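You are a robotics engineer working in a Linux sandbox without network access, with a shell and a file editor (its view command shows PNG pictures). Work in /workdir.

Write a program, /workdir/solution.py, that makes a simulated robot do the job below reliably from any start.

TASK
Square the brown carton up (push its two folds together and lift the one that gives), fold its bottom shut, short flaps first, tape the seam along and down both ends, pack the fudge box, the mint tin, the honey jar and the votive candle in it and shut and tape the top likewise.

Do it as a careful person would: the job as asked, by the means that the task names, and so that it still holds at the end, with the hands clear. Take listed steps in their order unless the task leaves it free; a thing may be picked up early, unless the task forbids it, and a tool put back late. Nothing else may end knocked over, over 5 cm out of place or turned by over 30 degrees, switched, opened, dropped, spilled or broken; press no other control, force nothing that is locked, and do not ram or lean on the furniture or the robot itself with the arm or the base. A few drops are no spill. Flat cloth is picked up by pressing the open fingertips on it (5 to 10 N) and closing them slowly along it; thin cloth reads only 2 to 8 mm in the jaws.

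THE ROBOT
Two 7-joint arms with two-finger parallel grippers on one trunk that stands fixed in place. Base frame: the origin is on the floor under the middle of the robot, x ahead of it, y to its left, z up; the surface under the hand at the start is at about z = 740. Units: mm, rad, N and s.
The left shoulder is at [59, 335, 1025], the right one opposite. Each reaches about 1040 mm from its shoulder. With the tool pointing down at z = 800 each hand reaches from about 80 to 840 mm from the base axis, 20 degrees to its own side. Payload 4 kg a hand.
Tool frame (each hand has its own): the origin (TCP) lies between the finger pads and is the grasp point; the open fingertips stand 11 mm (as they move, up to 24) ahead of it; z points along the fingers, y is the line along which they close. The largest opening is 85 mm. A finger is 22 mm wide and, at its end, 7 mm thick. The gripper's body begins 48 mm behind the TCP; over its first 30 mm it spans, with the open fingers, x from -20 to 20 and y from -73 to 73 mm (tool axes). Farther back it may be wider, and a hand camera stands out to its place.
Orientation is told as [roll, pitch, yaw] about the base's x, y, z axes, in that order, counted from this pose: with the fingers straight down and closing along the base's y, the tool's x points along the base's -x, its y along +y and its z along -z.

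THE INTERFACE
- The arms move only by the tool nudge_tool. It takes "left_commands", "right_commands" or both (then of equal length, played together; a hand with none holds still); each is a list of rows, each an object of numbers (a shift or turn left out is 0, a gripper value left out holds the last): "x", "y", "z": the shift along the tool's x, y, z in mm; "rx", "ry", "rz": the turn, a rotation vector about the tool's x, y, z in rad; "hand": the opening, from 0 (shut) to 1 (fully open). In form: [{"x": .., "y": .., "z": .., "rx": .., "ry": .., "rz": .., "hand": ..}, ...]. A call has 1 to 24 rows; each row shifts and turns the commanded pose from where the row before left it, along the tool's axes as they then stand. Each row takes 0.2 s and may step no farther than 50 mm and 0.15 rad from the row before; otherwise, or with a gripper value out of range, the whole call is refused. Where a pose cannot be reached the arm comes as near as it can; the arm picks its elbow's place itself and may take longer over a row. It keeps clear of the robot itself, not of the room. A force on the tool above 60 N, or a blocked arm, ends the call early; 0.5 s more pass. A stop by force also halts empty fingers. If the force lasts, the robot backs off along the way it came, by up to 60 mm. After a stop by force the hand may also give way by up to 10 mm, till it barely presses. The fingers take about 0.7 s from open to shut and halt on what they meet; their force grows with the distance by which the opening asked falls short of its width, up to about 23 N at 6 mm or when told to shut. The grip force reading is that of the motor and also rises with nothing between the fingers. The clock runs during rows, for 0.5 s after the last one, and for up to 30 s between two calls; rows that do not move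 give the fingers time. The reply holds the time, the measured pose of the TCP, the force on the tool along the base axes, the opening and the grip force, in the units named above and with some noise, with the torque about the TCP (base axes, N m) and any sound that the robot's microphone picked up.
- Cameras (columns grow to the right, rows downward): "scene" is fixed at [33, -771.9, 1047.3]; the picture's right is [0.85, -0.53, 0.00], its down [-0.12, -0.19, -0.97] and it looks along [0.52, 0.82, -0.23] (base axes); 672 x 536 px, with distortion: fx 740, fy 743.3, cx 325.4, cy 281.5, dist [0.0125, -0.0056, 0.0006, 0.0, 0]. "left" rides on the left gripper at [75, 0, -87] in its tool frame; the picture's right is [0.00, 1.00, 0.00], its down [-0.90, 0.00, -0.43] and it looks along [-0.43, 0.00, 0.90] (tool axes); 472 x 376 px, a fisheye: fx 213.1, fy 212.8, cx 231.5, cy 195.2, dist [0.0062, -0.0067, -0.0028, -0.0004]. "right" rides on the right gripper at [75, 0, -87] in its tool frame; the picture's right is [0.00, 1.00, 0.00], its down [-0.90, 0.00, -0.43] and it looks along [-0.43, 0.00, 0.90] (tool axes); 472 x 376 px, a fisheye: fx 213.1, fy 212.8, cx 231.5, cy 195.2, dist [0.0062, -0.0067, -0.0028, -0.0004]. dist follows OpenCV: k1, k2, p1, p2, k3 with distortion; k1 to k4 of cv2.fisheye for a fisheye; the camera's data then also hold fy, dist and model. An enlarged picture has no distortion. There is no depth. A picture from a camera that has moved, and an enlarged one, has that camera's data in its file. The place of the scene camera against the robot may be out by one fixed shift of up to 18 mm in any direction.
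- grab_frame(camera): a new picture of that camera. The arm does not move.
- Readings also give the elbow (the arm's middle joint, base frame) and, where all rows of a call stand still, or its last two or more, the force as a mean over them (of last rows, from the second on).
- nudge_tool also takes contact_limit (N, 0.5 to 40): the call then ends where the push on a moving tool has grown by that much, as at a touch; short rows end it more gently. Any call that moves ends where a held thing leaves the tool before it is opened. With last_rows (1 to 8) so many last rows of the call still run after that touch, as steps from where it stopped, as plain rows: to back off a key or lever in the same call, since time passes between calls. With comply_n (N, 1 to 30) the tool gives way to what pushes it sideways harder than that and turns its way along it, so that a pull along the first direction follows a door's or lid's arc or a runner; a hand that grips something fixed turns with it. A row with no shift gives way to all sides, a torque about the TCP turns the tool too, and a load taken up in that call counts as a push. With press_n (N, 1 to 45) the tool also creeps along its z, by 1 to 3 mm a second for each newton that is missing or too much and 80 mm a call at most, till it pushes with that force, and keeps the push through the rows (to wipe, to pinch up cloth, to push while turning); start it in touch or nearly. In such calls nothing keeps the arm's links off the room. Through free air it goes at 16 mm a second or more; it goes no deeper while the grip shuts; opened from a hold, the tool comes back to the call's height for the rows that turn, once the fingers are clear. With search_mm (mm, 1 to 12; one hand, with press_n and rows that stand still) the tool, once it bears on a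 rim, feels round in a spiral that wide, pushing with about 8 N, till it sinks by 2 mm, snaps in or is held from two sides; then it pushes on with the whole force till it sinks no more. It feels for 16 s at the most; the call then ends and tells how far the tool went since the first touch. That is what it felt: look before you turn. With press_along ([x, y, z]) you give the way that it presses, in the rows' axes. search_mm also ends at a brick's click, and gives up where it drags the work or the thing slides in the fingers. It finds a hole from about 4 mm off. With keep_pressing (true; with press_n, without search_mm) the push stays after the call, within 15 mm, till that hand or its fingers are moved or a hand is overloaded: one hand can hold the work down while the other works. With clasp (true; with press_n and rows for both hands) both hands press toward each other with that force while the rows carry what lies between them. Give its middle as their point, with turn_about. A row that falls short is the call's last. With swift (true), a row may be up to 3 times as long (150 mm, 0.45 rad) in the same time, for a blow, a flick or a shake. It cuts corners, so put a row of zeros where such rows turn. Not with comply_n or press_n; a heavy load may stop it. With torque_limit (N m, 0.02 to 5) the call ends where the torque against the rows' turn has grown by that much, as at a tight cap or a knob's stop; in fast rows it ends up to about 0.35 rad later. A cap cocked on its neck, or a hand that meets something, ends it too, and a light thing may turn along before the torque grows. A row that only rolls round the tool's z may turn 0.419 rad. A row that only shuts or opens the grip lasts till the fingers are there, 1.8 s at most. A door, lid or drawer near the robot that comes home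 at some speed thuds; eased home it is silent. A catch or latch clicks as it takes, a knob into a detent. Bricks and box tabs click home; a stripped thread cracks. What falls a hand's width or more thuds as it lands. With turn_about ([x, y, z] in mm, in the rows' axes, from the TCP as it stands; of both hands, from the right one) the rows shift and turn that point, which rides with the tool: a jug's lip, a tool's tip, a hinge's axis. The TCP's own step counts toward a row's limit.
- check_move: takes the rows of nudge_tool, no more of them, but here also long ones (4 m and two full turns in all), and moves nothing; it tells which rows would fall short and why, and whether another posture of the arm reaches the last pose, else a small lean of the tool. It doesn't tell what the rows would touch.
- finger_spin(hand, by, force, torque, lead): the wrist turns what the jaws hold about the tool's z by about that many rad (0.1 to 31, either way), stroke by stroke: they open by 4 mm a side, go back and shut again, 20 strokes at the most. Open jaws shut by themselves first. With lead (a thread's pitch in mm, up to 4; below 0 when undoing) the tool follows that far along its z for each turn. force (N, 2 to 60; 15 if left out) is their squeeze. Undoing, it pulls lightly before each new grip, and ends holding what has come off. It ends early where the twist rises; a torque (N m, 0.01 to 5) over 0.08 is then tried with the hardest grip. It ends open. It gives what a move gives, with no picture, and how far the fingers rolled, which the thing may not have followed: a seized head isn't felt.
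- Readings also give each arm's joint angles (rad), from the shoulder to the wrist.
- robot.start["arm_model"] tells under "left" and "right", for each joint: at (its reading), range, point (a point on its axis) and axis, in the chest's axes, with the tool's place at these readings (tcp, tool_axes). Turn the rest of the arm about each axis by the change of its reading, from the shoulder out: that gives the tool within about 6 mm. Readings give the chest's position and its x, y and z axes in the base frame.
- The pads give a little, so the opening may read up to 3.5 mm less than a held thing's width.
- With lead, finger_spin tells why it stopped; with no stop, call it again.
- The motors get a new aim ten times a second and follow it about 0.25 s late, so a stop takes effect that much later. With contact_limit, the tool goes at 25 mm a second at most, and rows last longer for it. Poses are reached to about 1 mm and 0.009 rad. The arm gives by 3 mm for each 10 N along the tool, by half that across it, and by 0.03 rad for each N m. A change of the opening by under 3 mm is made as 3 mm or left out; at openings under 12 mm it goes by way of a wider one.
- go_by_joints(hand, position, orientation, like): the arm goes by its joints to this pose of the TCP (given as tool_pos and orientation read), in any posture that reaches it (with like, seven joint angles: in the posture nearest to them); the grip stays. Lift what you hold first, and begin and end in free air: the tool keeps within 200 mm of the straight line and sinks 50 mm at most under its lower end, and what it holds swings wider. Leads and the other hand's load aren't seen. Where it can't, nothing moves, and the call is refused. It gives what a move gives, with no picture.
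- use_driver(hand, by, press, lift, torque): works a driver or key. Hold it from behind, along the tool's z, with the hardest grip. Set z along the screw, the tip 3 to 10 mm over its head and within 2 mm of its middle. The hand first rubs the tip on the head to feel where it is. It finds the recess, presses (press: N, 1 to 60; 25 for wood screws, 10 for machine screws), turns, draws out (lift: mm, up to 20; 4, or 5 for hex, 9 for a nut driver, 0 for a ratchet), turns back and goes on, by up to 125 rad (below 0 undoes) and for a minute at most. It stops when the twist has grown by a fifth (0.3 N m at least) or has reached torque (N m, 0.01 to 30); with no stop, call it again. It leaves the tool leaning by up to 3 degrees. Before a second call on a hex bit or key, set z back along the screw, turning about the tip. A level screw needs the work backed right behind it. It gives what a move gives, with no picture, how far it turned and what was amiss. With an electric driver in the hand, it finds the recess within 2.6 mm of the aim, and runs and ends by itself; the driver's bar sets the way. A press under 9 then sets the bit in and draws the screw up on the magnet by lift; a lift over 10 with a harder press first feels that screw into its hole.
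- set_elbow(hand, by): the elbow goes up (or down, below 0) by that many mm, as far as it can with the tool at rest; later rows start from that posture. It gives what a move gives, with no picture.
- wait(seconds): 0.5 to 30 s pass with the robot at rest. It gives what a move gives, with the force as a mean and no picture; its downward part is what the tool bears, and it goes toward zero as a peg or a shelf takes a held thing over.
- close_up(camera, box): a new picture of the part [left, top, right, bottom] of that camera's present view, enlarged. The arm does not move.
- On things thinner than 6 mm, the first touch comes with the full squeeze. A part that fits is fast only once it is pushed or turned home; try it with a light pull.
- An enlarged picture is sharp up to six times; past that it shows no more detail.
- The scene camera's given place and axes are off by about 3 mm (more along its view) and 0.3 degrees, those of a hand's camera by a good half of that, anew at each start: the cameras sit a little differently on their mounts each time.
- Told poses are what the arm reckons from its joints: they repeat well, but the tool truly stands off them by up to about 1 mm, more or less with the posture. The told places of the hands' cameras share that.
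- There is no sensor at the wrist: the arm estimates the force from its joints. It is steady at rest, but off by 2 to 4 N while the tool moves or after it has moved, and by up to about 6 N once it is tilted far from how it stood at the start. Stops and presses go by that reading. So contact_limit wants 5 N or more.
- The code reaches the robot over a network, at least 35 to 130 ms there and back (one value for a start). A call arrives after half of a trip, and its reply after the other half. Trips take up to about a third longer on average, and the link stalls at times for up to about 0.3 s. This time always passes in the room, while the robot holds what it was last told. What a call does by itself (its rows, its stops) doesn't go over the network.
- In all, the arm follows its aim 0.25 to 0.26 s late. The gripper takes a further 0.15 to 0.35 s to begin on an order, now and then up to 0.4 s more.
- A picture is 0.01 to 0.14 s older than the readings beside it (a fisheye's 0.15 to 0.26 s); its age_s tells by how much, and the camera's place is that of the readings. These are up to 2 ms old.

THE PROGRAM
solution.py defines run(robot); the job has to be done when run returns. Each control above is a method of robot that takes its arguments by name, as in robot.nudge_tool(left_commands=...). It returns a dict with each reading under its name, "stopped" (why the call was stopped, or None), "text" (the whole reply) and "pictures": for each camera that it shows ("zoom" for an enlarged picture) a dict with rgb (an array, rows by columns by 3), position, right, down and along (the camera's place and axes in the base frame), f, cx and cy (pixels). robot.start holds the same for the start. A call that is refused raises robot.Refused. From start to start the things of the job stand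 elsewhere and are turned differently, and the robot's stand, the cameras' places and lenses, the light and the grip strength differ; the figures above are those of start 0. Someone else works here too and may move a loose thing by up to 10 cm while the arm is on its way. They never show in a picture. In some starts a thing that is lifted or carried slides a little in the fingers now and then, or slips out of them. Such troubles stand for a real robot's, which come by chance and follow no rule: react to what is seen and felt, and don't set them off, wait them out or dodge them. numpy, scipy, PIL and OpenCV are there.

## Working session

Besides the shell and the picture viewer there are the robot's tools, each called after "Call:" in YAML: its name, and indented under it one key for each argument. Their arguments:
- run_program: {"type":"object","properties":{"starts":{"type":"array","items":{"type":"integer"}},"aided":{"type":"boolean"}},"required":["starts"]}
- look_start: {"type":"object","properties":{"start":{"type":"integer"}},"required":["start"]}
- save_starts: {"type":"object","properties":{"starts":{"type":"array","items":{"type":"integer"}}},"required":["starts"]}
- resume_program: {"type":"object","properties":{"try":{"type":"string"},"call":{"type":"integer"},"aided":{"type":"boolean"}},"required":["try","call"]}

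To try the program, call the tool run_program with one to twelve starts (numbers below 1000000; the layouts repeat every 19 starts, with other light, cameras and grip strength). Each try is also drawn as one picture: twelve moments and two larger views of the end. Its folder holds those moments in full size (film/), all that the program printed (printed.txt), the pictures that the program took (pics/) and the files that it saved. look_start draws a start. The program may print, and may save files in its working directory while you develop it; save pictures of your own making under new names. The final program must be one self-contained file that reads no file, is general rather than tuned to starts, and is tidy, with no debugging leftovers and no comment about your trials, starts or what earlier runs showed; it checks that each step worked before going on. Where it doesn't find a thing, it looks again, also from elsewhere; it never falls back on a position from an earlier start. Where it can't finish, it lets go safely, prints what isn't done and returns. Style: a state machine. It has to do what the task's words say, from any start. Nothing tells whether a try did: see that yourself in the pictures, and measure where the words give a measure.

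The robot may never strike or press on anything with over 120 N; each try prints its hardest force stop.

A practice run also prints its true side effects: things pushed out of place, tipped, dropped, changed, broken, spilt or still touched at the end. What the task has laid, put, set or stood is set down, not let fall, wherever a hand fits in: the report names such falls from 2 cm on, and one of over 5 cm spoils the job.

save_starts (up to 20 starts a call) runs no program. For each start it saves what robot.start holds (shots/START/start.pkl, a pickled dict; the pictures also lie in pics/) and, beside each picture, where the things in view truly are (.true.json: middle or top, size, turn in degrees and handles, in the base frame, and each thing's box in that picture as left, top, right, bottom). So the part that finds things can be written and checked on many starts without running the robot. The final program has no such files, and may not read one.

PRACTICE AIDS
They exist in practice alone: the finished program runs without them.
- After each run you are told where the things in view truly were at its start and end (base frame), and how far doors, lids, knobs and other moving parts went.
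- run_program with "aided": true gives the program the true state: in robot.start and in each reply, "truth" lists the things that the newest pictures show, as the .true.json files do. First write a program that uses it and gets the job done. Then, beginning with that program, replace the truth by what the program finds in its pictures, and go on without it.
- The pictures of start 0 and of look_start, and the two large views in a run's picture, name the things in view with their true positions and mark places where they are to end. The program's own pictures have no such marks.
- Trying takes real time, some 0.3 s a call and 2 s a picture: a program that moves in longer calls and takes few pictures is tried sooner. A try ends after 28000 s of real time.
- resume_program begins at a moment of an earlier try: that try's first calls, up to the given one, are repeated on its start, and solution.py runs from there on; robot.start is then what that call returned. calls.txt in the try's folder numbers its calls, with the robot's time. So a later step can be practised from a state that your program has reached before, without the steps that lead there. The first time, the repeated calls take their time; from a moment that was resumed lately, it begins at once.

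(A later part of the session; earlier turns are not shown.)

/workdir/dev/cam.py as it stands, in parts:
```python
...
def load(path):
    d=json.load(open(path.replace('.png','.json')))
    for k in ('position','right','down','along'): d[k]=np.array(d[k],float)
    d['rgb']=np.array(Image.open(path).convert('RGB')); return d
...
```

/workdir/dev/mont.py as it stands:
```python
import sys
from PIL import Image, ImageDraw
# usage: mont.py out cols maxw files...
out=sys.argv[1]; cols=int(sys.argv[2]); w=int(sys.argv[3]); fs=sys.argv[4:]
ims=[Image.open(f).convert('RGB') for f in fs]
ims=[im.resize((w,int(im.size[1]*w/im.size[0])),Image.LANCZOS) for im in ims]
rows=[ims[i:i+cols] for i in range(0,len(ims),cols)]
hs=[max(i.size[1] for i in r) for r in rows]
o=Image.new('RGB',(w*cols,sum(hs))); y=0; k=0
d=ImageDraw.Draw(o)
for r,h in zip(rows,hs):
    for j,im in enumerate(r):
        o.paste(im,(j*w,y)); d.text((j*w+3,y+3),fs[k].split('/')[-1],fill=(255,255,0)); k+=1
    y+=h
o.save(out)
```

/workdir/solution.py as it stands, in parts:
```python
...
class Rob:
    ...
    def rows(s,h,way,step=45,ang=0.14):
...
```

View /workdir/start0/pics/000_scene.png

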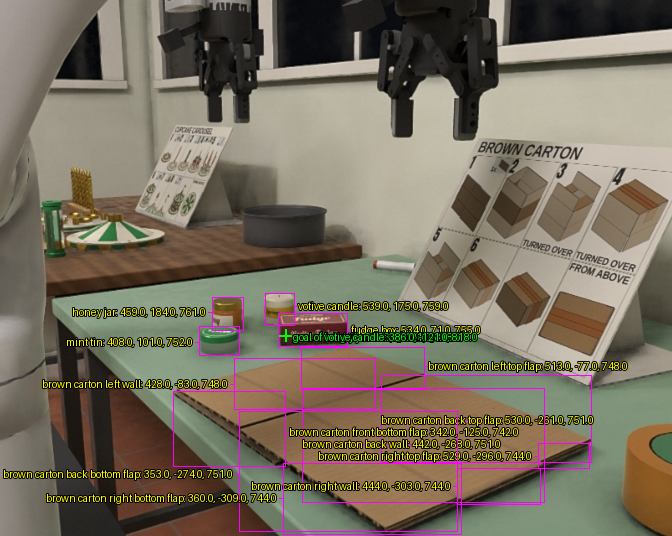

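```bash
cd /workdir; ls runs/010_start0 runs/010_start0/* | head -80; cat runs/010_start0/calls.txt; cat runs/010_start0/log.txt; cat runs/011_start0/log.txt
```

```text
runs/010_start0/calls.txt
runs/010_start0/film.png
runs/010_start0/log.txt
runs/010_start0/printed.txt
runs/010_start0/solution.py

runs/010_start0:
calls.txt
film
film.png
log.txt
pics
printed.txt
solution.py

runs/010_start0/film:
00_34s.png
01_39s.png
02_45s.png
03_50s.png
04_52s.png
05_54s.png
06_60s.png
07_62s.png
08_66s.png
09_75s.png
10_75s.png
11_75s.png

runs/010_start0/pics:
031_scene.json
031_scene.png
032_zoom.json
032_zoom.png
034_scene.json
034_scene.png
041_scene.json
041_scene.png
044_scene.json
044_scene.png
049_scene.json
049_scene.png
1 11.5 s go_by_joints
2 26.7 s go_by_joints
3 28.6 s nudge_tool
4 28.6 s grab_frame
5 29.8 s nudge_tool
6 31.0 s nudge_tool
7 31.7 s nudge_tool
8 32.7 s nudge_tool
9 34.1 s nudge_tool
10 35.5 s nudge_tool
11 36.6 s nudge_tool
12 37.8 s nudge_tool
13 39.1 s nudge_tool
14 40.1 s nudge_tool
15 41.0 s nudge_tool
16 41.9 s nudge_tool
17 43.3 s nudge_tool
18 44.8 s nudge_tool
19 47.4 s nudge_tool
20 48.9 s nudge_tool
21 50.5 s nudge_tool
22 51.8 s nudge_tool
23 51.8 s grab_frame
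24 51.9 s close_up
25 54.2 s nudge_tool
26 54.2 s grab_frame
27 56.0 s nudge_tool
28 57.8 s nudge_tool
29 59.6 s nudge_tool
30 61.0 s nudge_tool
31 62.3 s nudge_tool
32 62.4 s grab_frame
33 64.3 s nudge_tool
34 66.2 s nudge_tool
35 66.3 s grab_frame
36 67.6 s nudge_tool
37 69.0 s nudge_tool
38 74.5 s wait
39 74.6 s grab_frame
start t=40 [431 -121 747] -86.0 3 bb=0 bt=0 bw=174 lb=0 lt=0 lw=5 rb=0 rt=0 rw=5 FL [-1.2 22.1 -0.4] FR [1.1 -21.5 -0.8] eL [-1 13 -4] eR [1 -13 1]
th 8 t=41 [431 -122 754] -86.0 6 bb=0 bt=0 bw=171 lb=0 lt=0 lw=8 rb=0 rt=0 rw=8 FL [-2.2 22.1 -0.4] FR [1.1 -22.0 -1.1] eL [-1 14 -4] eR [1 -13 1]
th 12 t=42 [431 -122 762] -86.0 11 bb=0 bt=0 bw=167 lb=0 lt=0 lw=12 rb=0 rt=0 rw=12 FL [-0.8 16.0 0.9] FR [1.5 -16.3 -0.8] eL [-0 10 -2] eR [0 -10 0]
th 20 t=43 [430 -118 778] -86.0 19 bb=0 bt=0 bw=158 lb=0 lt=0 lw=21 rb=0 rt=0 rw=21 FL [0.5 11.3 1.0] FR [1.5 -9.9 -0.1] eL [-1 6 -1] eR [0 -7 0]
th 30 t=45 [430 -112 796] -86.0 29 bb=0 bt=0 bw=148 fb=0 lb=0 lt=0 lw=31 rb=0 rt=0 rw=31 FL [1.6 8.6 1.8] FR [0.2 -7.7 0.1] eL [-1 3 0] eR [0 -6 -0]
th 45 t=47 [429 -99 819] -86.0 44 bb=0 bt=0 bw=133 fb=0 lb=0 lt=0 lw=46 rb=0 rt=0 rw=46 FL [-0.8 8.5 6.4] FR [1.3 -7.8 1.6] eL [0 3 3] eR [0 -5 -0]
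th 60 t=49 [428 -87 837] -86.0 59 bb=0 bt=0 bw=117 fb=0 lb=0 lt=0 lw=62 rb=0 rt=0 rw=62 FL [-0.9 7.1 5.7] FR [2.6 -9.2 -1.1] eL [0 1 4] eR [-1 -5 -0]
th 75 t=50 [428 -85 849] -86.0 74 bb=0 bt=0 bw=101 fb=0 lb=0 lt=0 lw=78 rb=0 rt=0 rw=78 FL [1.4 5.0 6.2] FR [0.7 -6.5 -0.7] eL [0 -1 5] eR [0 -5 -0]
th 85 t=52 [428 -83 852] -86.0 84 bb=0 bt=0 bw=91 fb=0 lb=0 lt=0 lw=88 rb=0 rt=0 rw=88 FL [0.6 6.4 7.9] FR [1.7 -6.0 -1.7] eL [0 1 5] eR [1 -5 -0]
pic t=52 [428 -83 852] -86.0 84 bb=0 bt=0 bw=91 fb=0 ft=0 lb=0 lt=0 lw=88 rb=0 rt=0 rw=88 FL [0.6 6.4 7.9] FR [1.7 -6.0 -1.7] eL [0 1 5] eR [1 -5 -0]
right away t=54 [428 -84 853] -86.0 84 bb=0 bt=0 bw=96 fb=0 ft=0 lb=0 lt=0 lw=84 rb=0 rt=0 rw=84 FL [0.3 3.0 7.1] FR [-0.5 0.3 -2.0] eL [0 -1 5] eR [-1 -2 1]
th 100 t=56 [430 -114 852] 94.0 99 bb=0 bt=0 bw=80 fb=0 ft=0 lb=0 lt=0 lw=99 rb=0 rt=0 rw=99 FL [0.6 2.5 9.4] FR [-0.5 0.3 -1.8] eL [0 -3 7] eR [-1 -1 0]
th 115 t=58 [432 -141 844] 94.0 114 bb=0 bt=0 bw=65 fb=0 ft=0 lb=0 lt=0 lw=114 rb=0 rt=0 rw=114 FL [0.9 -0.7 9.6] FR [-0.5 0.3 -1.9] eL [0 -3 8] eR [-1 -1 0]
   TXT stopped in row 5 (left hand): the held thing left the tool; the commanded pose is now the measured one
STOP stopped in row 5 (left hand): the held thing left the tool; the commanded pose is now the measured one
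th 130 t=60 [394 -431 905] 95.0 164 bb=1 bt=1 bw=118 fb=0 ft=0 lb=0 lt=0 lw=61 rb=0 rt=0 rw=61 FL [0.6 0.5 0.0] FR [-0.4 0.3 -1.9] eL [0 0 0] eR [-1 -1 0]
th 140 t=61 [393 -433 902] 94.0 164 bb=1 bt=1 bw=120 fb=0 ft=0 lb=0 lt=0 lw=59 rb=0 rt=0 rw=59 FL [0.5 1.5 0.7] FR [0.6 0.4 -0.9] eL [0 -0 -0] eR [-1 -1 0]
th 150 t=62 [395 -449 892] 94.0 165 bb=1 bt=1 bw=127 fb=0 ft=0 lb=0 lt=0 lw=52 rb=0 rt=0 rw=52 FL [0.3 1.7 0.0] FR [0.6 0.4 -1.0] eL [-0 -0 0] eR [-1 -1 0]
pic t=62 [395 -449 892] 94.0 165 bb=1 bt=1 bw=127 fb=0 ft=0 lt=0 lw=52 rb=0 rt=0 rw=52 FL [0.3 1.7 0.0] FR [0.6 0.4 -1.0] eL [-0 -0 0] eR [-1 -1 0]
th 130 t=64 [395 -449 892] 94.0 165 bt=1 bw=127 fb=0 ft=0 lb=0 lt=0 lw=52 rb=0 rt=0 rw=52 FL [0.0 -0.3 -0.8] FR [0.3 0.1 -0.6] eL [0 -0 -0] eR [-1 -1 0]
th 110 t=66 [395 -449 892] 94.0 165 bt=1 bw=127 fb=0 ft=0 lb=0 lt=0 lw=52 rb=0 rt=0 rw=52 FL [0.7 0.0 -1.0] FR [0.3 -0.1 -0.7] eL [0 0 1] eR [-1 -1 0]
pic t=66 [395 -449 892] 94.0 165 bt=1 bw=127 fb=0 ft=0 lb=0 lt=0 lw=52 rb=0 rt=0 rw=52 FL [0.7 0.0 -1.0] FR [0.3 -0.1 -0.7] eL [0 0 1] eR [-1 -1 0]
up t=68 [395 -449 892] 94.0 165 bt=1 bw=127 fb=0 ft=0 lb=0 lt=0 lw=52 rt=0 rw=52 FL [0.3 1.1 -0.5] FR [0.3 0.0 -0.7] eL [-0 0 0] eR [-1 -1 0]
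up t=69 [395 -449 892] 94.0 165 bt=1 bw=127 fb=0 ft=0 lb=0 lt=0 lw=52 rt=0 rw=52 FL [0.1 0.9 -0.7] FR [0.4 0.1 -0.7] eL [0 0 0] eR [-1 -1 0]
wait t=74 [395 -449 892] 94.0 165 bt=1 bw=127 fb=0 ft=0 lb=0 lt=0 lw=52 rt=0 rw=52 FL [0.3 1.1 -0.8] FR [0.4 0.0 -0.8] eL [0 0 -0] eR [-1 -1 0]
start t=54 [428 -84 853] -86.0 84 bb=0 bt=0 bw=96 fb=0 ft=0 lb=0 lt=0 lw=84 rw=84 FL [0.3 3.0 7.1] FR [-0.5 0.3 -2.0] eL [1 -1 5] eR [0 0 0]
{'name': 'brown carton left bottom flap', 'centre': [348.0, -156.0, 964.0], 'handles': [[320.0, -182.0, 964.0]], 'moves': 'turns', 'axis': [0.07, -1.0, 0.0], 'pivot': [386.0, -153.0, 964.0], 'now': 0.0, 'shut_open': [90.0, 0.0]}
tilt t=57 [429 -89 853] -86.0 87 bb=0 bt=0 bw=93 fb=0 ft=0 lb=0 lt=0 lw=86 rb=0 rt=0 rw=86 FL [0.5 3.4 7.8] FR [0.6 0.3 -1.1] eL [0 -2 5] eR [0 0 -0]
sq t=58 [429 -93 853] -86.0 89 bb=0 bt=0 bw=91 fb=0 ft=0 lb=0 lt=0 lw=88 rb=0 rt=0 rw=88 FL [-0.3 3.6 8.3] FR [0.7 0.2 -1.2] eL [0 -2 6] eR [0 0 -0]
left wall [434.0, -168.0, 965.0] [439.0, -242.0, 964.0] [-1.0, -0.07, 0.0]
left bottom [349.0, -173.0, 965.0] [387.0, -171.0, 965.0] [0.07, -1.0, 0.0]
left top [519.0, -162.0, 965.0] [481.0, -164.0, 965.0] [-0.07, 1.0, 0.0]
front bottom [340.0, -99.0, 853.0] [378.0, -97.0, 853.0] [0.0, 0.02, 1.0]
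front top [517.0, -87.0, 853.0] [479.0, -90.0, 853.0] [0.0, -0.02, -1.0]
back wall [439.0, -247.0, 854.0] [439.0, -247.0, 744.0] [-1.0, -0.07, 0.0]
back bottom [351.0, -253.0, 854.0] [389.0, -250.0, 854.0] [0.0, -0.02, -1.0]
back top [528.0, -241.0, 854.0] [490.0, -243.0, 854.0] [0.0, 0.02, 1.0]
right wall [434.0, -173.0, 742.0] [429.0, -98.0, 743.0] [-1.0, -0.07, 0.0]
right bottom [350.0, -178.0, 742.0] [388.0, -176.0, 742.0] [-0.07, 1.0, 0.0]
right top [519.0, -167.0, 742.0] [481.0, -169.0, 742.0] [0.07, -1.0, 0.0]
over t=62 [429 -93 853] -86.0 89 bb=0 bt=0 bw=91 fb=0 ft=0 lb=0 lt=0 lw=88 rb=0 rt=0 rw=88 FL [-0.7 3.1 7.9] FR [1.8 -0.9 0.5] eL [0 -2 6] eR [-1 0 -1]
a 45 t=64 [429 -93 853] -86.0 89 bb=0 bt=0 bw=91 fb=0 ft=0 lb=41 lt=0 lw=88 rb=0 rt=0 rw=88 FL [-0.4 3.1 7.0] FR [-0.6 -1.2 5.9] eL [0 -2 6] eR [-1 0 0]
   TXT stopped in row 6 (left hand): the held thing left the tool; the commanded pose is now the measured one
STOP stopped in row 6 (left hand): the held thing left the tool; the commanded pose is now the measured one
a 90 t=66 [442 -101 853] -74.0 86 bb=0 bt=0 bw=93 fb=-1 ft=0 lb=60 lt=0 lw=86 rb=0 rt=0 rw=86 FL [0.5 2.5 -0.6] FR [1.5 -0.8 0.4] eL [2 -1 6] eR [0 0 0]
pic t=66 [442 -101 853] -74.0 86 bb=0 bt=0 bw=93 fb=-1 ft=0 lb=60 lt=0 lw=86 rb=0 rw=86 FL [0.5 2.5 -0.6] FR [1.5 -0.8 0.4] eL [2 -1 6] eR [0 0 0]
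a 0 t=69 [445 -103 853] -75.0 84 bb=0 bt=0 bw=95 fb=-2 ft=0 lb=42 lt=0 lw=84 rb=0 rw=84 FL [1.0 2.5 -1.5] FR [1.6 -0.5 -1.0] eL [2 -1 5] eR [-0 1 -0]
pic t=69 [445 -103 853] -75.0 84 bb=0 bt=0 bw=95 fb=-2 ft=0 lb=42 lt=0 lw=84 rb=0 rw=84 FL [1.0 2.5 -1.5] FR [1.6 -0.5 -1.0] eL [2 -1 5] eR [-0 1 -0]
   TXT right hand out of reach, approached as far as the arm can: row 13 (row 13: joint 4 at its end (1 is at the shoulder); short by 5.0 mm and 0.07 rad)
a 110 t=73 [470 -102 852] -73.0 81 bb=0 bt=0 bw=99 fb=-5 ft=0 lb=43 lt=0 lw=80 rb=0 rt=0 rw=80 FL [1.1 2.0 -0.9] FR [0.6 -1.6 -1.0] eL [2 -1 5] eR [-10 -1 2]
   TXT right hand out of reach, approached as far as the arm can: row 1 (row 1: joint 4 at its end (1 is at the shoulder); short by 4.0 mm and 0.07 rad)
a 125 t=74 [471 -102 852] -73.0 81 bb=0 bt=0 bw=99 fb=-5 ft=0 lb=43 lt=0 lw=80 rb=0 rt=0 rw=80 FL [1.2 2.0 -1.1] FR [1.4 0.4 -1.7] eL [2 -1 5] eR [-19 -2 2]
pic t=74 [471 -102 852] -73.0 81 bb=0 bt=0 bw=99 fb=-5 ft=0 lb=43 lt=0 lw=80 rb=0 rw=80 FL [1.2 2.0 -1.1] FR [1.4 0.4 -1.7] eL [2 -1 5] eR [-19 -2 2]
a 20 t=77 [471 -102 852] -73.0 81 bb=0 bt=0 bw=99 fb=-5 ft=0 lb=43 lt=0 lw=80 rb=0 rw=80 FL [0.7 1.9 -0.6] FR [-0.3 0.5 0.4] eL [2 -1 5] eR [-3 -5 18]
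pic t=77 [471 -102 852] -73.0 81 bb=0 bt=0 bw=99 fb=-5 ft=0 lb=43 lt=0 lw=80 rb=0 rw=80 FL [0.7 1.9 -0.6] FR [-0.3 0.5 0.4] eL [2 -1 5] eR [-3 -5 18]
```

View /workdir/runs/011_start0/film.png

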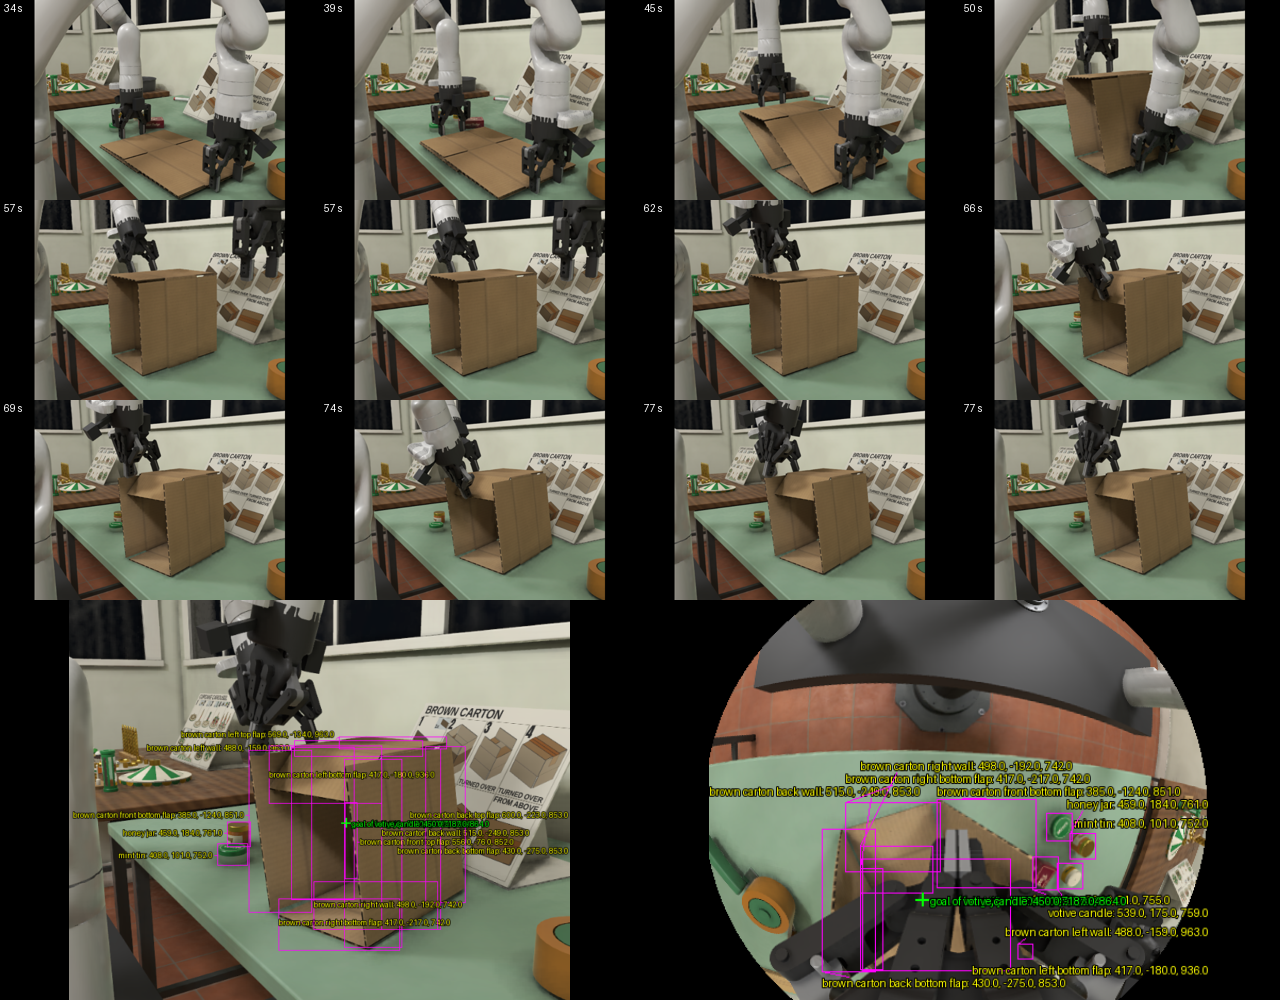

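```bash
cd /workdir; ls runs/011_start0/pics runs/002_start2/pics pics | head -100; sed -n '/^def run/,$p' runs/010_start0/solution.py;  sed -n '/^def run/,$p' runs/007_start0/solution.py; cat runs/010_start0/printed.txt
```

```text
pics:
m.png
scene_0.png
scene_12.png
scene_18.png
scene_6.png

runs/002_start2/pics:
000_left.json
000_left.png
000_right.json
000_right.png
000_scene.json
000_scene.png
002_right.json
002_right.png
003_zoom.json
003_zoom.png
005_right.json
005_right.png
006_zoom.json
006_zoom.png
007_zoom.json
007_zoom.png
009_zoom.json
009_zoom.png
010_zoom.json
010_zoom.png
011_zoom.json
011_zoom.png
013_right.json
013_right.png
014_zoom.json
014_zoom.png

runs/011_start0/pics:
037_scene.json
037_scene.png
041_scene.json
041_scene.png
044_scene.json
044_scene.png
046_scene.json
046_scene.png
049_scene.json
049_scene.png
051_scene.json
051_scene.png
def run(robot):
    b=Rob(robot)
    eu=A(math.cos(rad(4)),math.sin(rad(4)),0); ev=np.cross(Z,eu); o=A(430.5,-121,740)
    P=lambda u,v,z:o+eu*u+ev*v+Z*z
    Rl=rot(eu,rad(-4))@frame(-Z,eu)
    Rr=frame(-Z,-eu)
    L=lambda v,z,R=Rl:P(0,v,z)-R[:,2]*tip(68)+R[:,0]*11
    Rt=lambda v,z,R=Rr:P(0,v,z)-R[:,2]*tip(68)+R[:,0]*11+Z*22*max(0,-R[2,0])
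    b.p['left']=L(110-14,15+1.5); b.R['left']=Rl; b.p['right']=Rt(-260+14,0); b.R['right']=Rr
    b.st('start',None)
    def pose(th,sq,vb):
        t=rad(th); a=A(vb+220*math.cos(t),3.5+220*math.sin(t)); c=A(vb-150,3.5); d=unit(c-a)
        a=a+d*sq*(0.5+0.5*abs(d[0]))
        return a,c[0]+sq*abs(d[0])
    for th,sq,vb,tr in ((8,14,-110,0),(12,10,-108,0),(20,6,-100,0),(30,4,-85,0),(45,4,-55,0),(60,4,-20,5),(75,4,10,12),(85,4,30,18)):
        t=rad(th); R=rot(eu,rad(tr))@Rr; a,c=pose(th,sq,vb)
        b.go(left=[(L(a[0],a[1]-3.5),Rl)],right=[(Rt(c-3.5*math.sin(t),0,R),R)],step=8,ang=0.03)
        b.st('th %d'%th,None)
    b.st('pic'); robot.close_up(camera='scene',box=[150,60,350,220])
    b.go(right=[(b.p['right']-ev*60+Z*30,None),(P(0,-330,260),Rr)]); b.st('right away')
    def arc(t0,t1):
        way=[]
        for th in np.linspace(t0,t1,int(abs(t1-t0)/3)+2)[1:]:
            t=rad(th); way.append((L(30+217*math.cos(t)-2,217*math.sin(t)),Rl))
        b.go(left=way)
        b.st('th %d'%t1,None)
    arc(85,100); arc(100,115); arc(115,130); arc(130,140); arc(140,150); b.st('pic')
    arc(150,130); arc(130,110); b.st('pic')
    b.go(left=[(b.p['left']+Z*40,Rl)],step=10); b.st('up',None)
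    b.go(left=[(b.p['left']+Z*40,Rl)],step=10); b.st('up',None)
    b.last=robot.wait(seconds=5); b.st('wait')
def run(robot):
    b=Rob(robot)
    for tl,tr,ll,lr in ((4,4,0,0),(4,0,15,0),(0,0,30,0),(8,-3,0,0),(8,8,20,20),(2,2,20,20)):
        T=b.truth(None); c=T['brown carton']; a=rad(c['yaw']+90)
        eu=A(math.cos(a),math.sin(a),0); ev=np.cross(Z,eu); o=A(*c['centre'][:2],740)
        P=lambda u,v,z:o+eu*u+ev*v+Z*z
        Rl=rot(eu,rad(-tl))@frame(-Z,eu)
        Rr=rot(eu,rad(tr))@frame(-Z,-eu)
        L=lambda v,z:P(0,110+v,z)-Rl[:,2]*tip(68)+Rl[:,0]*11+Z*22*max(0,-Rl[2,0])
        Rt=lambda v,z:P(0,-260-v,z)-Rr[:,2]*tip(68)+Rr[:,0]*11+Z*22*max(0,-Rr[2,0])
        log('TRIAL',tl,tr,ll,lr)
        b.go(left=[(L(10,15),Rl),(L(6,0),Rl)],right=[(Rt(10,15),Rr),(Rt(6,0),Rr)],step=15)
        def st(tag):
            T=b.truth(None); f=lambda h:'%.1f'%math.degrees(rotvec(b.pose(h)[1]@b.R[h].T)@eu)
            log(tag,T['brown carton']['centre'][2],T['brown carton']['tilt'],[T[k]['now'] for k in ('left wall','right wall') if k in T],'F',b.last['left_ft_force'],b.last['right_ft_force'],'tilt',f('left'),f('right'))
            return max([T[k]['now'] for k in ('left wall','right wall') if k in T])
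        b.go(left=[(L(-4,0),Rl)],right=[(Rt(-4,0),Rr)],step=5)
        done=False
        for d in (8,14,20):
            b.p['left']=L(-d+6 if d>8 else -4,ll if d>8 else 0); b.p['right']=Rt(-d+6 if d>8 else -4,lr if d>8 else 0); b.R['left']=Rl; b.R['right']=Rr
            b.go(left=[(L(-d,ll),Rl)],right=[(Rt(-d,lr),Rr)],step=5)
            if st('d %d'%d)>4: done=True; break
        if done: break
        b.go(left=[(L(-4,0),Rl),(L(10,5),Rl)],right=[(Rt(-4,0),Rr),(Rt(10,5),Rr)],step=8)
    b.st('pic')
```

```bash
cd /workdir; python3 dev/mont.py pics/m.png 3 460 runs/002_start2/pics/003_zoom.png runs/002_start2/pics/006_zoom.png runs/002_start2/pics/007_zoom.png runs/002_start2/pics/009_zoom.png runs/002_start2/pics/010_zoom.png runs/002_start2/pics/014_zoom.png; python3 - <<'E'
import json
for s in (0,2):
  for c in ('scene','right','left'):
    t=json.load(open(f'/workdir/shots/{s}/pics/000_{c}.true.json'))
    t=t['things'] if isinstance(t,dict) else t
    for x in t:
        if 'tape' in x['name']: print(s,c,x)
E
```

```text
2 scene {'name': 'green tape gun', 'centre': [466.0, -649.0, 769.0], 'size': [307.0, 125.0, 58.0], 'yaw': -3.0, 'tilt': 0, 'foot_top_z': [740.0, 798.0], 'handles': [[372.0, -662.0, 769.0]], 'box': [234, 422, 534, 516]}
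2 right {'name': 'green tape gun', 'centre': [466.0, -649.0, 769.0], 'size': [307.0, 125.0, 58.0], 'yaw': -3.0, 'tilt': 0, 'foot_top_z': [740.0, 798.0], 'handles': [[372.0, -662.0, 769.0]], 'box': [105, 35, 187, 204]}
2 left {'name': 'green tape gun', 'centre': [466.0, -649.0, 769.0], 'size': [307.0, 125.0, 58.0], 'yaw': -3.0, 'tilt': 0, 'foot_top_z': [740.0, 798.0], 'handles': [[372.0, -662.0, 769.0]], 'box': [-7, 105, 33, 213]}
```

View /workdir/pics/m.png

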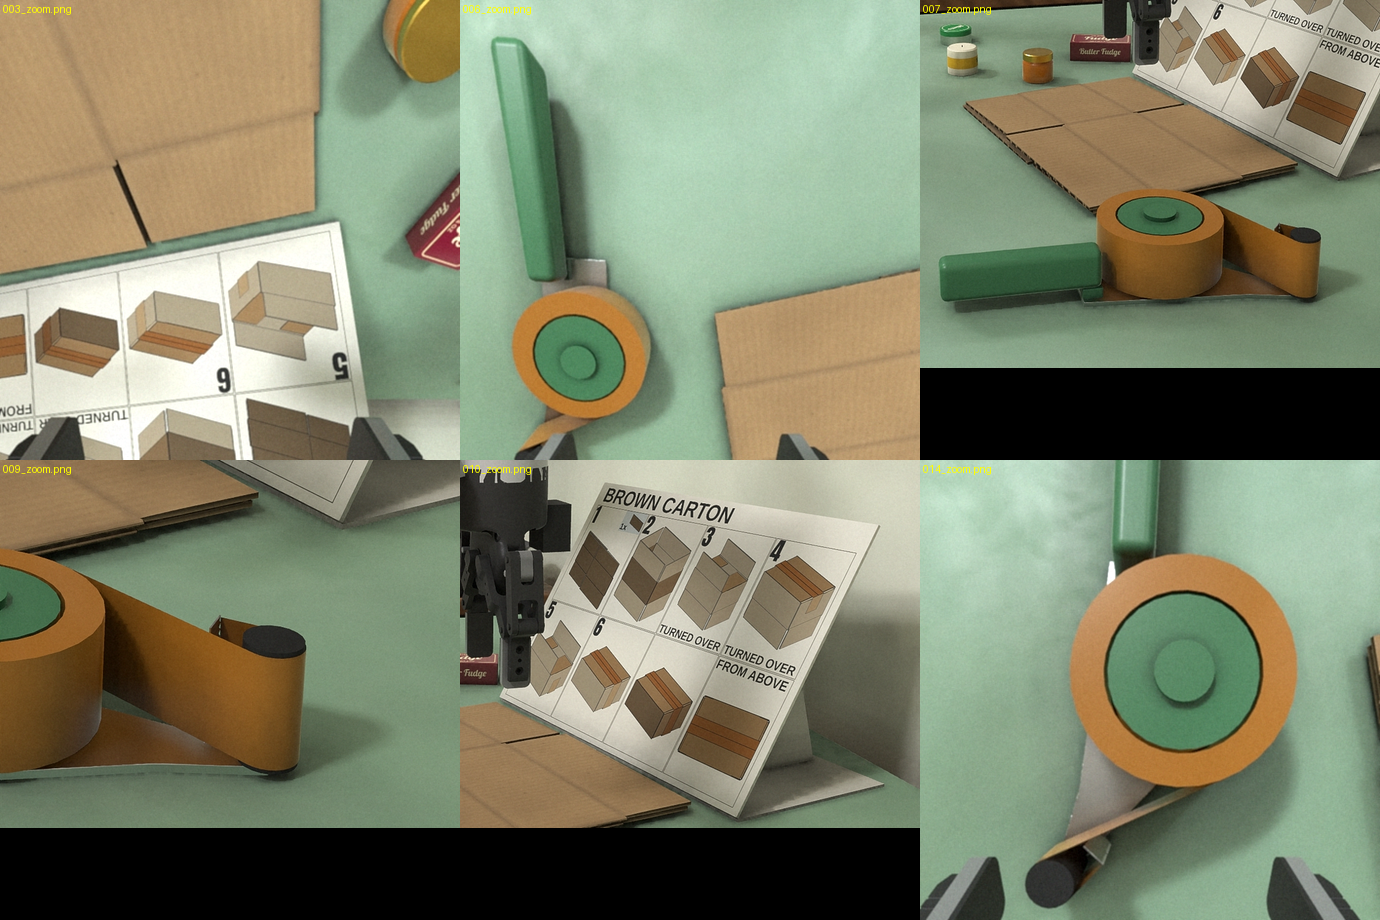

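```bash
cd /workdir; python3 - <<'E'
import json,pickle,glob,numpy as np
for s in range(19):
    T={}
    for c in ('scene','right','left'):
        t=json.load(open(f'shots/{s}/pics/000_{c}.true.json')); t=t['things'] if isinstance(t,dict) else t
        for x in t: T[x['name']]=x
    st=pickle.load(open(f'shots/{s}/start.pkl','rb'))
    f=lambda k:next(('%4.0f %4.0f %4.0f'%(x['centre'][0],x['centre'][1],x.get('yaw') or 0) for n,x in T.items() if n.endswith(k)),'   -    -    -')
    print('%2d'%s,'|'.join(f(k) for k in ('brown carton','gun','leaflet','fudge box','tin','jar','candle')),'%.1f %.1f'%(st['left_joint angles'][6],st['right_joint angles'][6]),st['chest position'])
print(list(T))
m=st['arm_model']['left']; print(m['range']); print(st['text'][:1500])
E
```

```text
 0  431 -118  -86|   -    -    -|   -    -    -| 534   71  -25| 408  101  139| 459  184  -97| 539  175  -90 2.7 2.4 [-0.2, 0.0, 1024.8]
 1  387  -66 -114|   -    -    -|   -    -    -| 497  124   94| 487  235  107| 610   76  104| 394  161 -100 2.4 2.5 [0.1, -0.1, 1024.7]
 2  543 -250  -78| 466 -649   -3|   -    -    -| 636    7  -19| 429  149 -140| 517  -81 -180| 418  -17  120 2.5 -2.5 [0.0, 0.1, 1024.8]
 3  392  -99  -86| 556 -506    3| 817 -114  -91| 490  198  110| 384  156 -149| 376  245   41| 620   64 -145 2.7 2.5 [0.2, 0.0, 1024.7]
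 4  374  -35  -92| 415 -397   -4| 671  -88  -92| 603  212  156| 361  170  -12| 269  194 -107| 381  281   18 -2.8 2.5 [-0.1, -0.2, 1024.7]
 5  417 -267  -86| 454 -636    5| 748 -205  -80| 464  -42   66| 452  122 -136| 294  -90  102| 295   16   15 2.4 -2.5 [0.1, 0.1, 1024.9]
 6  435 -125  -90| 439 -541   10| 779 -200  -90| 465  105 -111| 608   -8  -43| 637  164  -59| 367  227  -26 2.6 2.5 [0.1, -0.1, 1024.8]
 7  502 -146 -113|   -    -    -| 854 -205  -88| 540  170  110| 455   71  -73| 565   44    3| 656  103   38 2.6 2.6 [-0.1, -0.1, 1024.9]
 8  385  -75  -90|   -    -    -| 729 -150  -90| 570  153 -160| 381  174 -168| 494  275  158| 243  197 -108 2.6 2.5 [-0.3, 0.1, 1024.8]
 9  566   84  -95|   -    -    -|   -    -    -| 519  400 -129| 371  146  138| 661  246   72| 583  252  179 -2.5 2.5 [0.0, 0.0, 1024.8]
10  494  -64  -96| 573 -411   -6|   -    -    -| 671  163  -94| 508  191   98| 660  296   48| 502  307   74 2.6 2.4 [-0.1, 0.1, 1024.7]
11  345 -185  -77| 391 -519  -16| 720 -260  -90| 286   29  -17| 517   77  -99| 345  124  -25| 482  -32  -95 2.5 -2.5 [0.1, 0.1, 1024.7]
12  538 -159  -90|   -    -    -|   -    -    -| 675   30  -13| 417   68 -161| 363  -56   69| 446  231 -146 2.5 2.6 [-0.1, -0.1, 1024.8]
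13  344 -186  -71| 430 -526   24| 721 -124  -98| 607  204  -28| 345  160  -91| 438   36   -8| 536  -82  161 2.5 -2.4 [-0.1, -0.1, 1024.7]
14  324  -94  -72|   -    -    -| 670 -221  -87| 590   67  159| 319  152   27| 421  112 -176| 372  280  -97 2.8 2.6 [-0.2, 0.1, 1024.8]
15  485 -156  -80| 425 -534   15| 798 -253  -75| 581   67  152| 319   51  -99| 428   45 -162| 312  131   59 2.4 -2.5 [0.0, 0.1, 1024.6]
16  445 -203  -88| 464 -574   -1| 706 -240  -90| 530   53 -156| 419  113   61| 504  241  -96| 416  -24   36 2.5 -2.7 [0.2, -0.1, 1024.9]
17  444 -214  -93| 446 -563   19| 766 -133  -71| 352  119 -146| 416   -1  -93| 381  242   90| 523   44   50 2.5 2.4 [0.0, 0.0, 1025.0]
18  426 -175 -100| 389 -541   10| 729 -200  -90| 563  183  -95| 288  199   -7| 516   86   23| 509   -9   11 2.5 2.4 [0.1, 0.1, 1024.7]
['brown carton', 'fudge box', 'brown carton inside', 'mint tin', 'honey jar', 'votive candle', 'brown carton back wall', 'brown carton back top flap', 'brown carton back bottom flap', 'brown carton front top flap', 'brown carton left wall', 'brown carton left top flap', 'brown carton front bottom flap', 'green tape gun', 'brown carton left bottom flap', 'leaflet']
[[-3.05433, 3.05433], [-2.19911, 2.19911], [-3.05433, 3.05433], [0.03491, 2.53073], [-3.05433, 3.05433], [-2.04204, 2.04204], [-3.05433, 3.05433]]
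time_s: 0.0
left_tool_pos: [449.6, 97.3, 1043.9]
left_orientation: [0.0, 0.0, 0.0]
left_ft_force: [0.0, 0.0, 0.0]
left_ft_torque: [0.0, 0.0, 0.0]
left_width: 85.2
left_gripper_force: 0.0
left_joint angles: [0.243, 0.393, -0.442, 1.414, 0.168, 1.372, 2.454]
left_elbow: [215.0, 298.3, 1414.9]
right_tool_pos: [444.6, -312.9, 1035.6]
right_orientation: [0.0, 0.0, 0.0]
right_ft_force: [0.0, 0.0, 0.0]
right_ft_torque: [0.0, 0.0, 0.0]
right_width: 85.2
right_gripper_force: 0.2
right_joint angles: [-0.857, 0.681, -1.581, 1.639, 0.682, 1.524, 2.377]
right_elbow: [221.1, -534.0, 1356.1]
chest position: [0.1, 0.1, 1024.7]
chest axes: [[1.0, 0.0004, 0.0], [-0.0004, 1.0, 0.0], [0.0, 0.0, 1.0]]
```

```bash
cd /workdir; cat > dev/lib.py <<'E'
import math, pickle, base64
import numpy as np
import cv2
from scipy.spatial.transform import Rotation as Rot
np.set_printoptions(precision=2, suppress=True, linewidth=200)
R0 = np.diag([-1.0, 1.0, -1.0])
LOGF=[]
def log(*a):
    if not LOGF: LOGF.append(open('log.txt','w'))
    print(*a,file=LOGF[0],flush=True)
def A(*v): return np.array(v, float)
X,Y,Z=np.eye(3)
HANDS=('left','right')
def unit(v):
    v=np.asarray(v,float); return v/np.linalg.norm(v)
def sind(d): return math.sin(math.radians(d))
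def cosd(d): return math.cos(math.radians(d))
def rot(axis, deg): return cv2.Rodrigues(unit(axis)*math.radians(deg))[0]
def rotvec(R): return Rot.from_matrix(R).as_rotvec()
def rpy2R(o): return Rot.from_euler('xyz', o).as_matrix() @ R0
def R2rpy(R): return Rot.from_matrix(R@R0.T).as_euler('xyz')
def frame(z, x):
    z=unit(z); x=np.asarray(x,float); x=unit(x-z*(x@z)); return np.column_stack([x,np.cross(z,x),z])
def tip(w): return 11+math.sqrt(56.8**2-(37.06-(85-w)/2)**2)-43.04
class Arm:
    def __init__(s,start,h):
        m=start['arm_model'][h]; C=np.array(start['chest axes'],float).T; c=np.array(start['chest position'],float)
        s.at=np.array(m['at']); s.lo,s.hi=np.array(m['range']).T
        s.pt=np.array(m['point'])@C.T+c; s.ax=np.array([unit(a) for a in m['axis']])@C.T
        s.tcp=C@np.array(m['tcp'])+c; s.R=Rot.from_matrix(C@np.array(m['tool_axes']).T).as_matrix()
    def fk(s,q):
        R=np.eye(3); t=np.zeros(3); pts=np.empty((7,3)); axs=np.empty((7,3))
        for i in range(7):
            pts[i]=R@s.pt[i]+t; axs[i]=R@s.ax[i]
            Q=cv2.Rodrigues(axs[i]*(q[i]-s.at[i]))[0]
            R=Q@R; t=Q@(t-pts[i])+pts[i]
        return R@s.tcp+t,R@s.R,pts,axs
    def ik(s,p,R,q,iters=40,clip=False):
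        q=np.array(q,float)
        for _ in range(iters):
            pp,RR,pts,axs=s.fk(q)
            e=np.r_[(p-pp)/300,cv2.Rodrigues(R@RR.T)[0].ravel()]
            if np.linalg.norm(e)<2e-3: return q,True
            J=np.vstack([np.cross(axs,pp-pts).T/300,axs.T])
            d=J.T@np.linalg.solve(J@J.T+1e-3*np.eye(6),e)
            q=q+d*min(1,0.5/np.abs(d).max())
            if clip: q=np.clip(q,s.lo+0.02,s.hi-0.02)
        return q,False
    def postures(s,p,R,n=40):
        rng=np.random.default_rng(0); out=[]
        for _ in range(n):
            q0=rng.uniform([-1.5,0,-2,0.6,-2.5,-1.8,-3],[1.5,1.3,2,2.3,2.5,1.8,3])
            q,ok=s.ik(p,R,q0)
            q=(q+np.pi)%(2*np.pi)-np.pi
            m=np.minimum(q-s.lo,s.hi-q).min()
            if ok and m>0.03: out.append((min(m,0.7)+s.fk(q)[2][3][2]/300-0.1*abs(q[4])-0.1*abs(q[2]),q))
        return [q for _,q in sorted(out,key=lambda x:-x[0])]
def blend(R,Q,extra=0):
    """swing/twist path from R to Q; returns (function of s, swing, twist)"""
    ax=np.cross(R[:,2],Q[:,2]); sw=math.atan2(np.linalg.norm(ax),R[:,2]@Q[:,2])
    ax=unit(ax) if np.linalg.norm(ax)>1e-9 else R[:,0]
    D=(cv2.Rodrigues(ax*sw)[0]@R).T@Q
    tw=math.atan2(D[1,0],D[0,0])+extra
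    return (lambda s:cv2.Rodrigues(ax*sw*s)[0]@R@cv2.Rodrigues(Z*tw*s)[0]),sw,tw
class Rob:
    def __init__(s, robot):
        s.r=robot; s.last=robot.start; s.p={}; s.R={}; s.n=0; s.g={'left':1.0,'right':1.0}
        s.arm={h:Arm(robot.start,h) for h in HANDS}
        s.sync()
    def call(s,name,**kw):
        s.n+=1; r=getattr(s.r,name)(**kw)
        if name in('nudge_tool','go_by_joints','wait','set_elbow'):
            s.last=r
            for l in r['text'].split('\n'):
                if not l.startswith(('time_s','left_','right_','chest','left joints','right joints')): log('   TXT',l[:400])
        return r
    def sync(s,hs=HANDS):
        for h in hs: s.p[h],s.R[h]=s.pose(h)
    def pose(s,h): return np.array(s.last[h+'_tool_pos']),rpy2R(s.last[h+'_orientation'])
    def q(s,h): return np.array(s.last[h+'_joint angles'])
    def F(s,h): return np.array(s.last[h+'_ft_force'])
    def jump(s,h,p,R,like=None):
        if like is None: like=s.arm[h].postures(p,R)[0]
        s.call('go_by_joints',hand=h,position=[float(v) for v in p],orientation=[float(v) for v in R2rpy(R)],like=[float(v) for v in like])
        log('jump',h,like,s.q(h)); s.sync([h])
    def play(s, poses, **kw):
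        n=max(len(v) for v in poses.values())
        for k in range(0,n,24):
            args={}
            for h,v in poses.items():
                v=v+[v[-1]]*(n-len(v)); p,R=s.p[h],s.R[h]; rows=[]
                for q,Q,g in v[k:k+24]:
                    d=R.T@(q-p); rv=rotvec(R.T@Q)
                    row=dict(zip(('x','y','z','rx','ry','rz'),map(float,[*d,*rv])))
                    if g is not None: row['hand']=s.g[h]=float(g)
                    rows.append(row); p,R=q,Q
                args[h+'_commands']=rows; s.p[h],s.R[h]=p,R
            s.call('nudge_tool',**args,**kw)
            if s.last['stopped']:
                log('STOP',s.last['stopped']); s.sync(); return False
            if 'out of reach' in s.last['text']:
                log('SHORT',[s.q(h) for h in poses]); s.sync(poses); return False
            if 'press_n' in kw or 'comply_n' in kw: s.sync(poses)
        return True
    def go(s,left=None,right=None,step=48,ang=0.145,**kw):
        """waypoints (p,R[,hand]); both hands reach their k-th waypoints together"""
        ways={h:list(w) for h,w in (('left',left),('right',right)) if w}
        out={h:[] for h in ways}; cur={h:(s.p[h],s.R[h]) for h in ways}; jq={h:s.q(h) for h in ways}
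        for k in range(max(map(len,ways.values()))):
            seg={}; n=1
            for h,way in ways.items():
                w=way[k] if k<len(way) else (None,None); p,R=cur[h]
                q=p if w[0] is None else np.asarray(w[0],float); Q=R if w[1] is None else w[1]
                f,sw,tw=blend(R,Q); j=jq[h]
                m=int(np.linalg.norm(q-p)/120+(sw+abs(tw))/0.5)+1
                for i in range(1,m+1): j,_=s.arm[h].ik(p+(q-p)*i/m,f(i/m),j,8)
                if abs(j[6])>math.pi and sw+abs(tw)>0.5:
                    e=-2*math.pi*np.sign(j[6]); f,sw,tw=blend(R,Q,e*(s.arm[h].ax[6]@s.arm[h].R[:,2]>0 or -1)); j[6]+=e
                jq[h]=j
                n=max(n,math.ceil(max(np.linalg.norm(q-p)/step,math.hypot(sw,tw)/ang)-1e-6))
                seg[h]=(p,q,f,w[2] if len(w)>2 else None); cur[h]=(q,Q)
            for h,(p,q,f,g) in seg.items():
                out[h]+=[(p+(q-p)*i/n,f(i/n),g) for i in range(1,n+1)]
        return s.play(out,**kw)
    def truth(s,cam='scene'):
        r=s.call('grab_frame',camera=cam) if cam else s.last
        t=r['truth']; t=t['things'] if isinstance(t,dict) else t
        return {x['name'].replace('brown carton ','').replace(' flap',''):x for x in t}
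    def st(s,tag='',cam=None,q=False):
        T=s.truth(cam); c=T.get('brown carton',{'centre':0,'yaw':0,'tilt':0})
        ang=' '.join('%s=%d'%(''.join(w[0] for w in n.split()),x['now']) for n,x in sorted(T.items()) if 'now' in x and (abs(x['now'])>=1))
        L=s.last; f=lambda v:'[%.0f %.0f %.0f]'%tuple(v); g=lambda v:'[%.1f %.1f %.1f]'%tuple(v)
        log('#%d'%s.n,tag,'t=%.0f'%L['time_s'],f(c['centre']) if c['centre'] else '',c['yaw'],c['tilt'],ang,'FL',g(L['left_ft_force']),'FR',g(L['right_ft_force']),'eL',f(s.pose('left')[0]-s.p['left']),'eR',f(s.pose('right')[0]-s.p['right']),*([s.q('left'),s.q('right')] if q else []))
        return T
    def mark(s,name):
        d={k:v for k,v in s.__dict__.items() if k not in('r','last','arm')}
        pickle.dump(d,open('ck_%s.pkl'%name,'wb')); log('MARK',name,s.n,'t=%.1f'%s.last['time_s'])
    def restore(s,blob):
        if blob: s.__dict__.update(pickle.loads(base64.b64decode(blob)))
E
cat > dev/mk.py <<'E'
import sys,base64,pickle,glob
# usage: mk.py exp.py [run ck]
src=open('/workdir/dev/lib.py').read()
blob=None
if len(sys.argv)>2:
    d=glob.glob('/workdir/runs/%03d_*'%int(sys.argv[2]))[0]
    raw=open(d+'/ck_%s.pkl'%sys.argv[3],'rb').read(); blob=base64.b64encode(raw).decode()
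    n=pickle.loads(raw)['n']; print('resume',d.split('/')[-1],n,open(d+'/calls.txt').read().split('\n')[n-1])
open('/workdir/solution.py','w').write(src+'BLOB=%r\n'%blob+open(sys.argv[1]).read())
E
cat > dev/e1.py <<'E'
def run(robot):
    b=Rob(robot); b.restore(BLOB)
    T=b.truth(None); c=T['brown carton']; a=c['yaw']+90
    eu=A(cosd(a),sind(a),0); ev=np.cross(Z,eu); o=A(*c['centre'][:2],740)
    b.eu,b.ev,b.o=eu,ev,o
    P=lambda u,v,z:o+eu*u+ev*v+Z*z
    Rl=rot(eu,-4)@frame(-Z,ev); Rr=frame(-Z,-ev)
    L=lambda v,z,R=Rl:(P(0,v,z)-R[:,2]*tip(68)+R[:,0]*11,R,0.8)
    Rt=lambda v,z,R=Rr:(P(0,v,z)-R[:,2]*tip(68)+R[:,0]*11+Z*22*max(0,-R[2,0]),R,0.8)
    b.go(left=[L(120,120),L(120,15)],right=[Rt(-270,120),Rt(-270,15)]); b.st('over',q=True)
    b.go(left=[L(116,1.5),L(106,1.5)],right=[Rt(-266,0),Rt(-256,0)],step=6)
    b.go(left=[L(102,16.5)],right=[Rt(-252,0)],step=5); b.st('d8')
    b.go(left=[L(96,16.5)],right=[Rt(-246,0)],step=5); b.st('d14')
    def pose(th,sq,vb):
        a=A(vb+220*cosd(th),3.5+220*sind(th)); c=A(vb-150,3.5); d=unit(c-a)
        a=a+d*sq*(0.5+0.5*abs(d[0]))
        return a,c[0]+sq*abs(d[0])
    wl,wr=[],[]
    for th,sq,vb,tr in ((8,14,-110,0),(12,10,-108,0),(20,6,-100,0),(30,4,-85,0),(45,4,-55,0),(60,4,-25,5),(75,4,0,12),(85,4,15,18)):
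        R=rot(eu,tr)@Rr; a,c=pose(th,sq,vb)
        wl.append(L(a[0],a[1]-3.5)); wr.append(Rt(c-3.5*sind(th),0,R))
    b.go(left=wl[:3],right=wr[:3],step=8); b.st('20')
    b.go(left=wl[3:],right=wr[3:],step=14); b.st('85')
    vb=15
    R=rot(eu,-30)@frame(-Z,ev)
    b.go(left=[L(vb+2,215),L(vb+2,210,R)],step=5,ang=0.08); b.st('press')
    b.go(right=[(b.p['right']-ev*15,None,1.0),(b.p['right']-ev*50+Z*30,None),(P(0,vb-230,290),Rr,0)]); T=b.st('right away','scene',q=True)
    b.mark('held')
    h=P(-46.5,vb-75,223.5)
    def F(a,r=50,extra=0):
        R=rot(eu,12)@frame(-Z,-ev)
        d=-eu*cosd(a)-Z*sind(a); n=Z*cosd(a)-eu*sind(a)
        c=h+d*r+n*(3.5+extra)
        return (c-R[:,2]*tip(0)-eu*7*sind(a),R,0)
    b.go(right=[F(0,50,40),F(0,50,10)]); b.st('over',q=True)
    def arc(a0,a1):
        b.go(right=[F(a) for a in np.linspace(a0,a1,int(abs(a1-a0)/10)+2)[1:]]); b.st('a %d'%a1)
    arc(0,20); arc(20,40); arc(40,0); arc(0,60); arc(60,0); arc(0,85); b.st('pic','scene'); arc(85,10)
    b.go(right=[F(10,50,60)]); b.st('free')
    b.go(left=[(b.p['left']+Z*5,None,1.0),(b.p['left']+Z*15+ev*5,None),(b.p['left']+Z*40+ev*40,None)],step=5); b.st('released','scene')
    b.mark('locked')
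E
python3 dev/mk.py dev/e1.py
```

```text
(no output)
```

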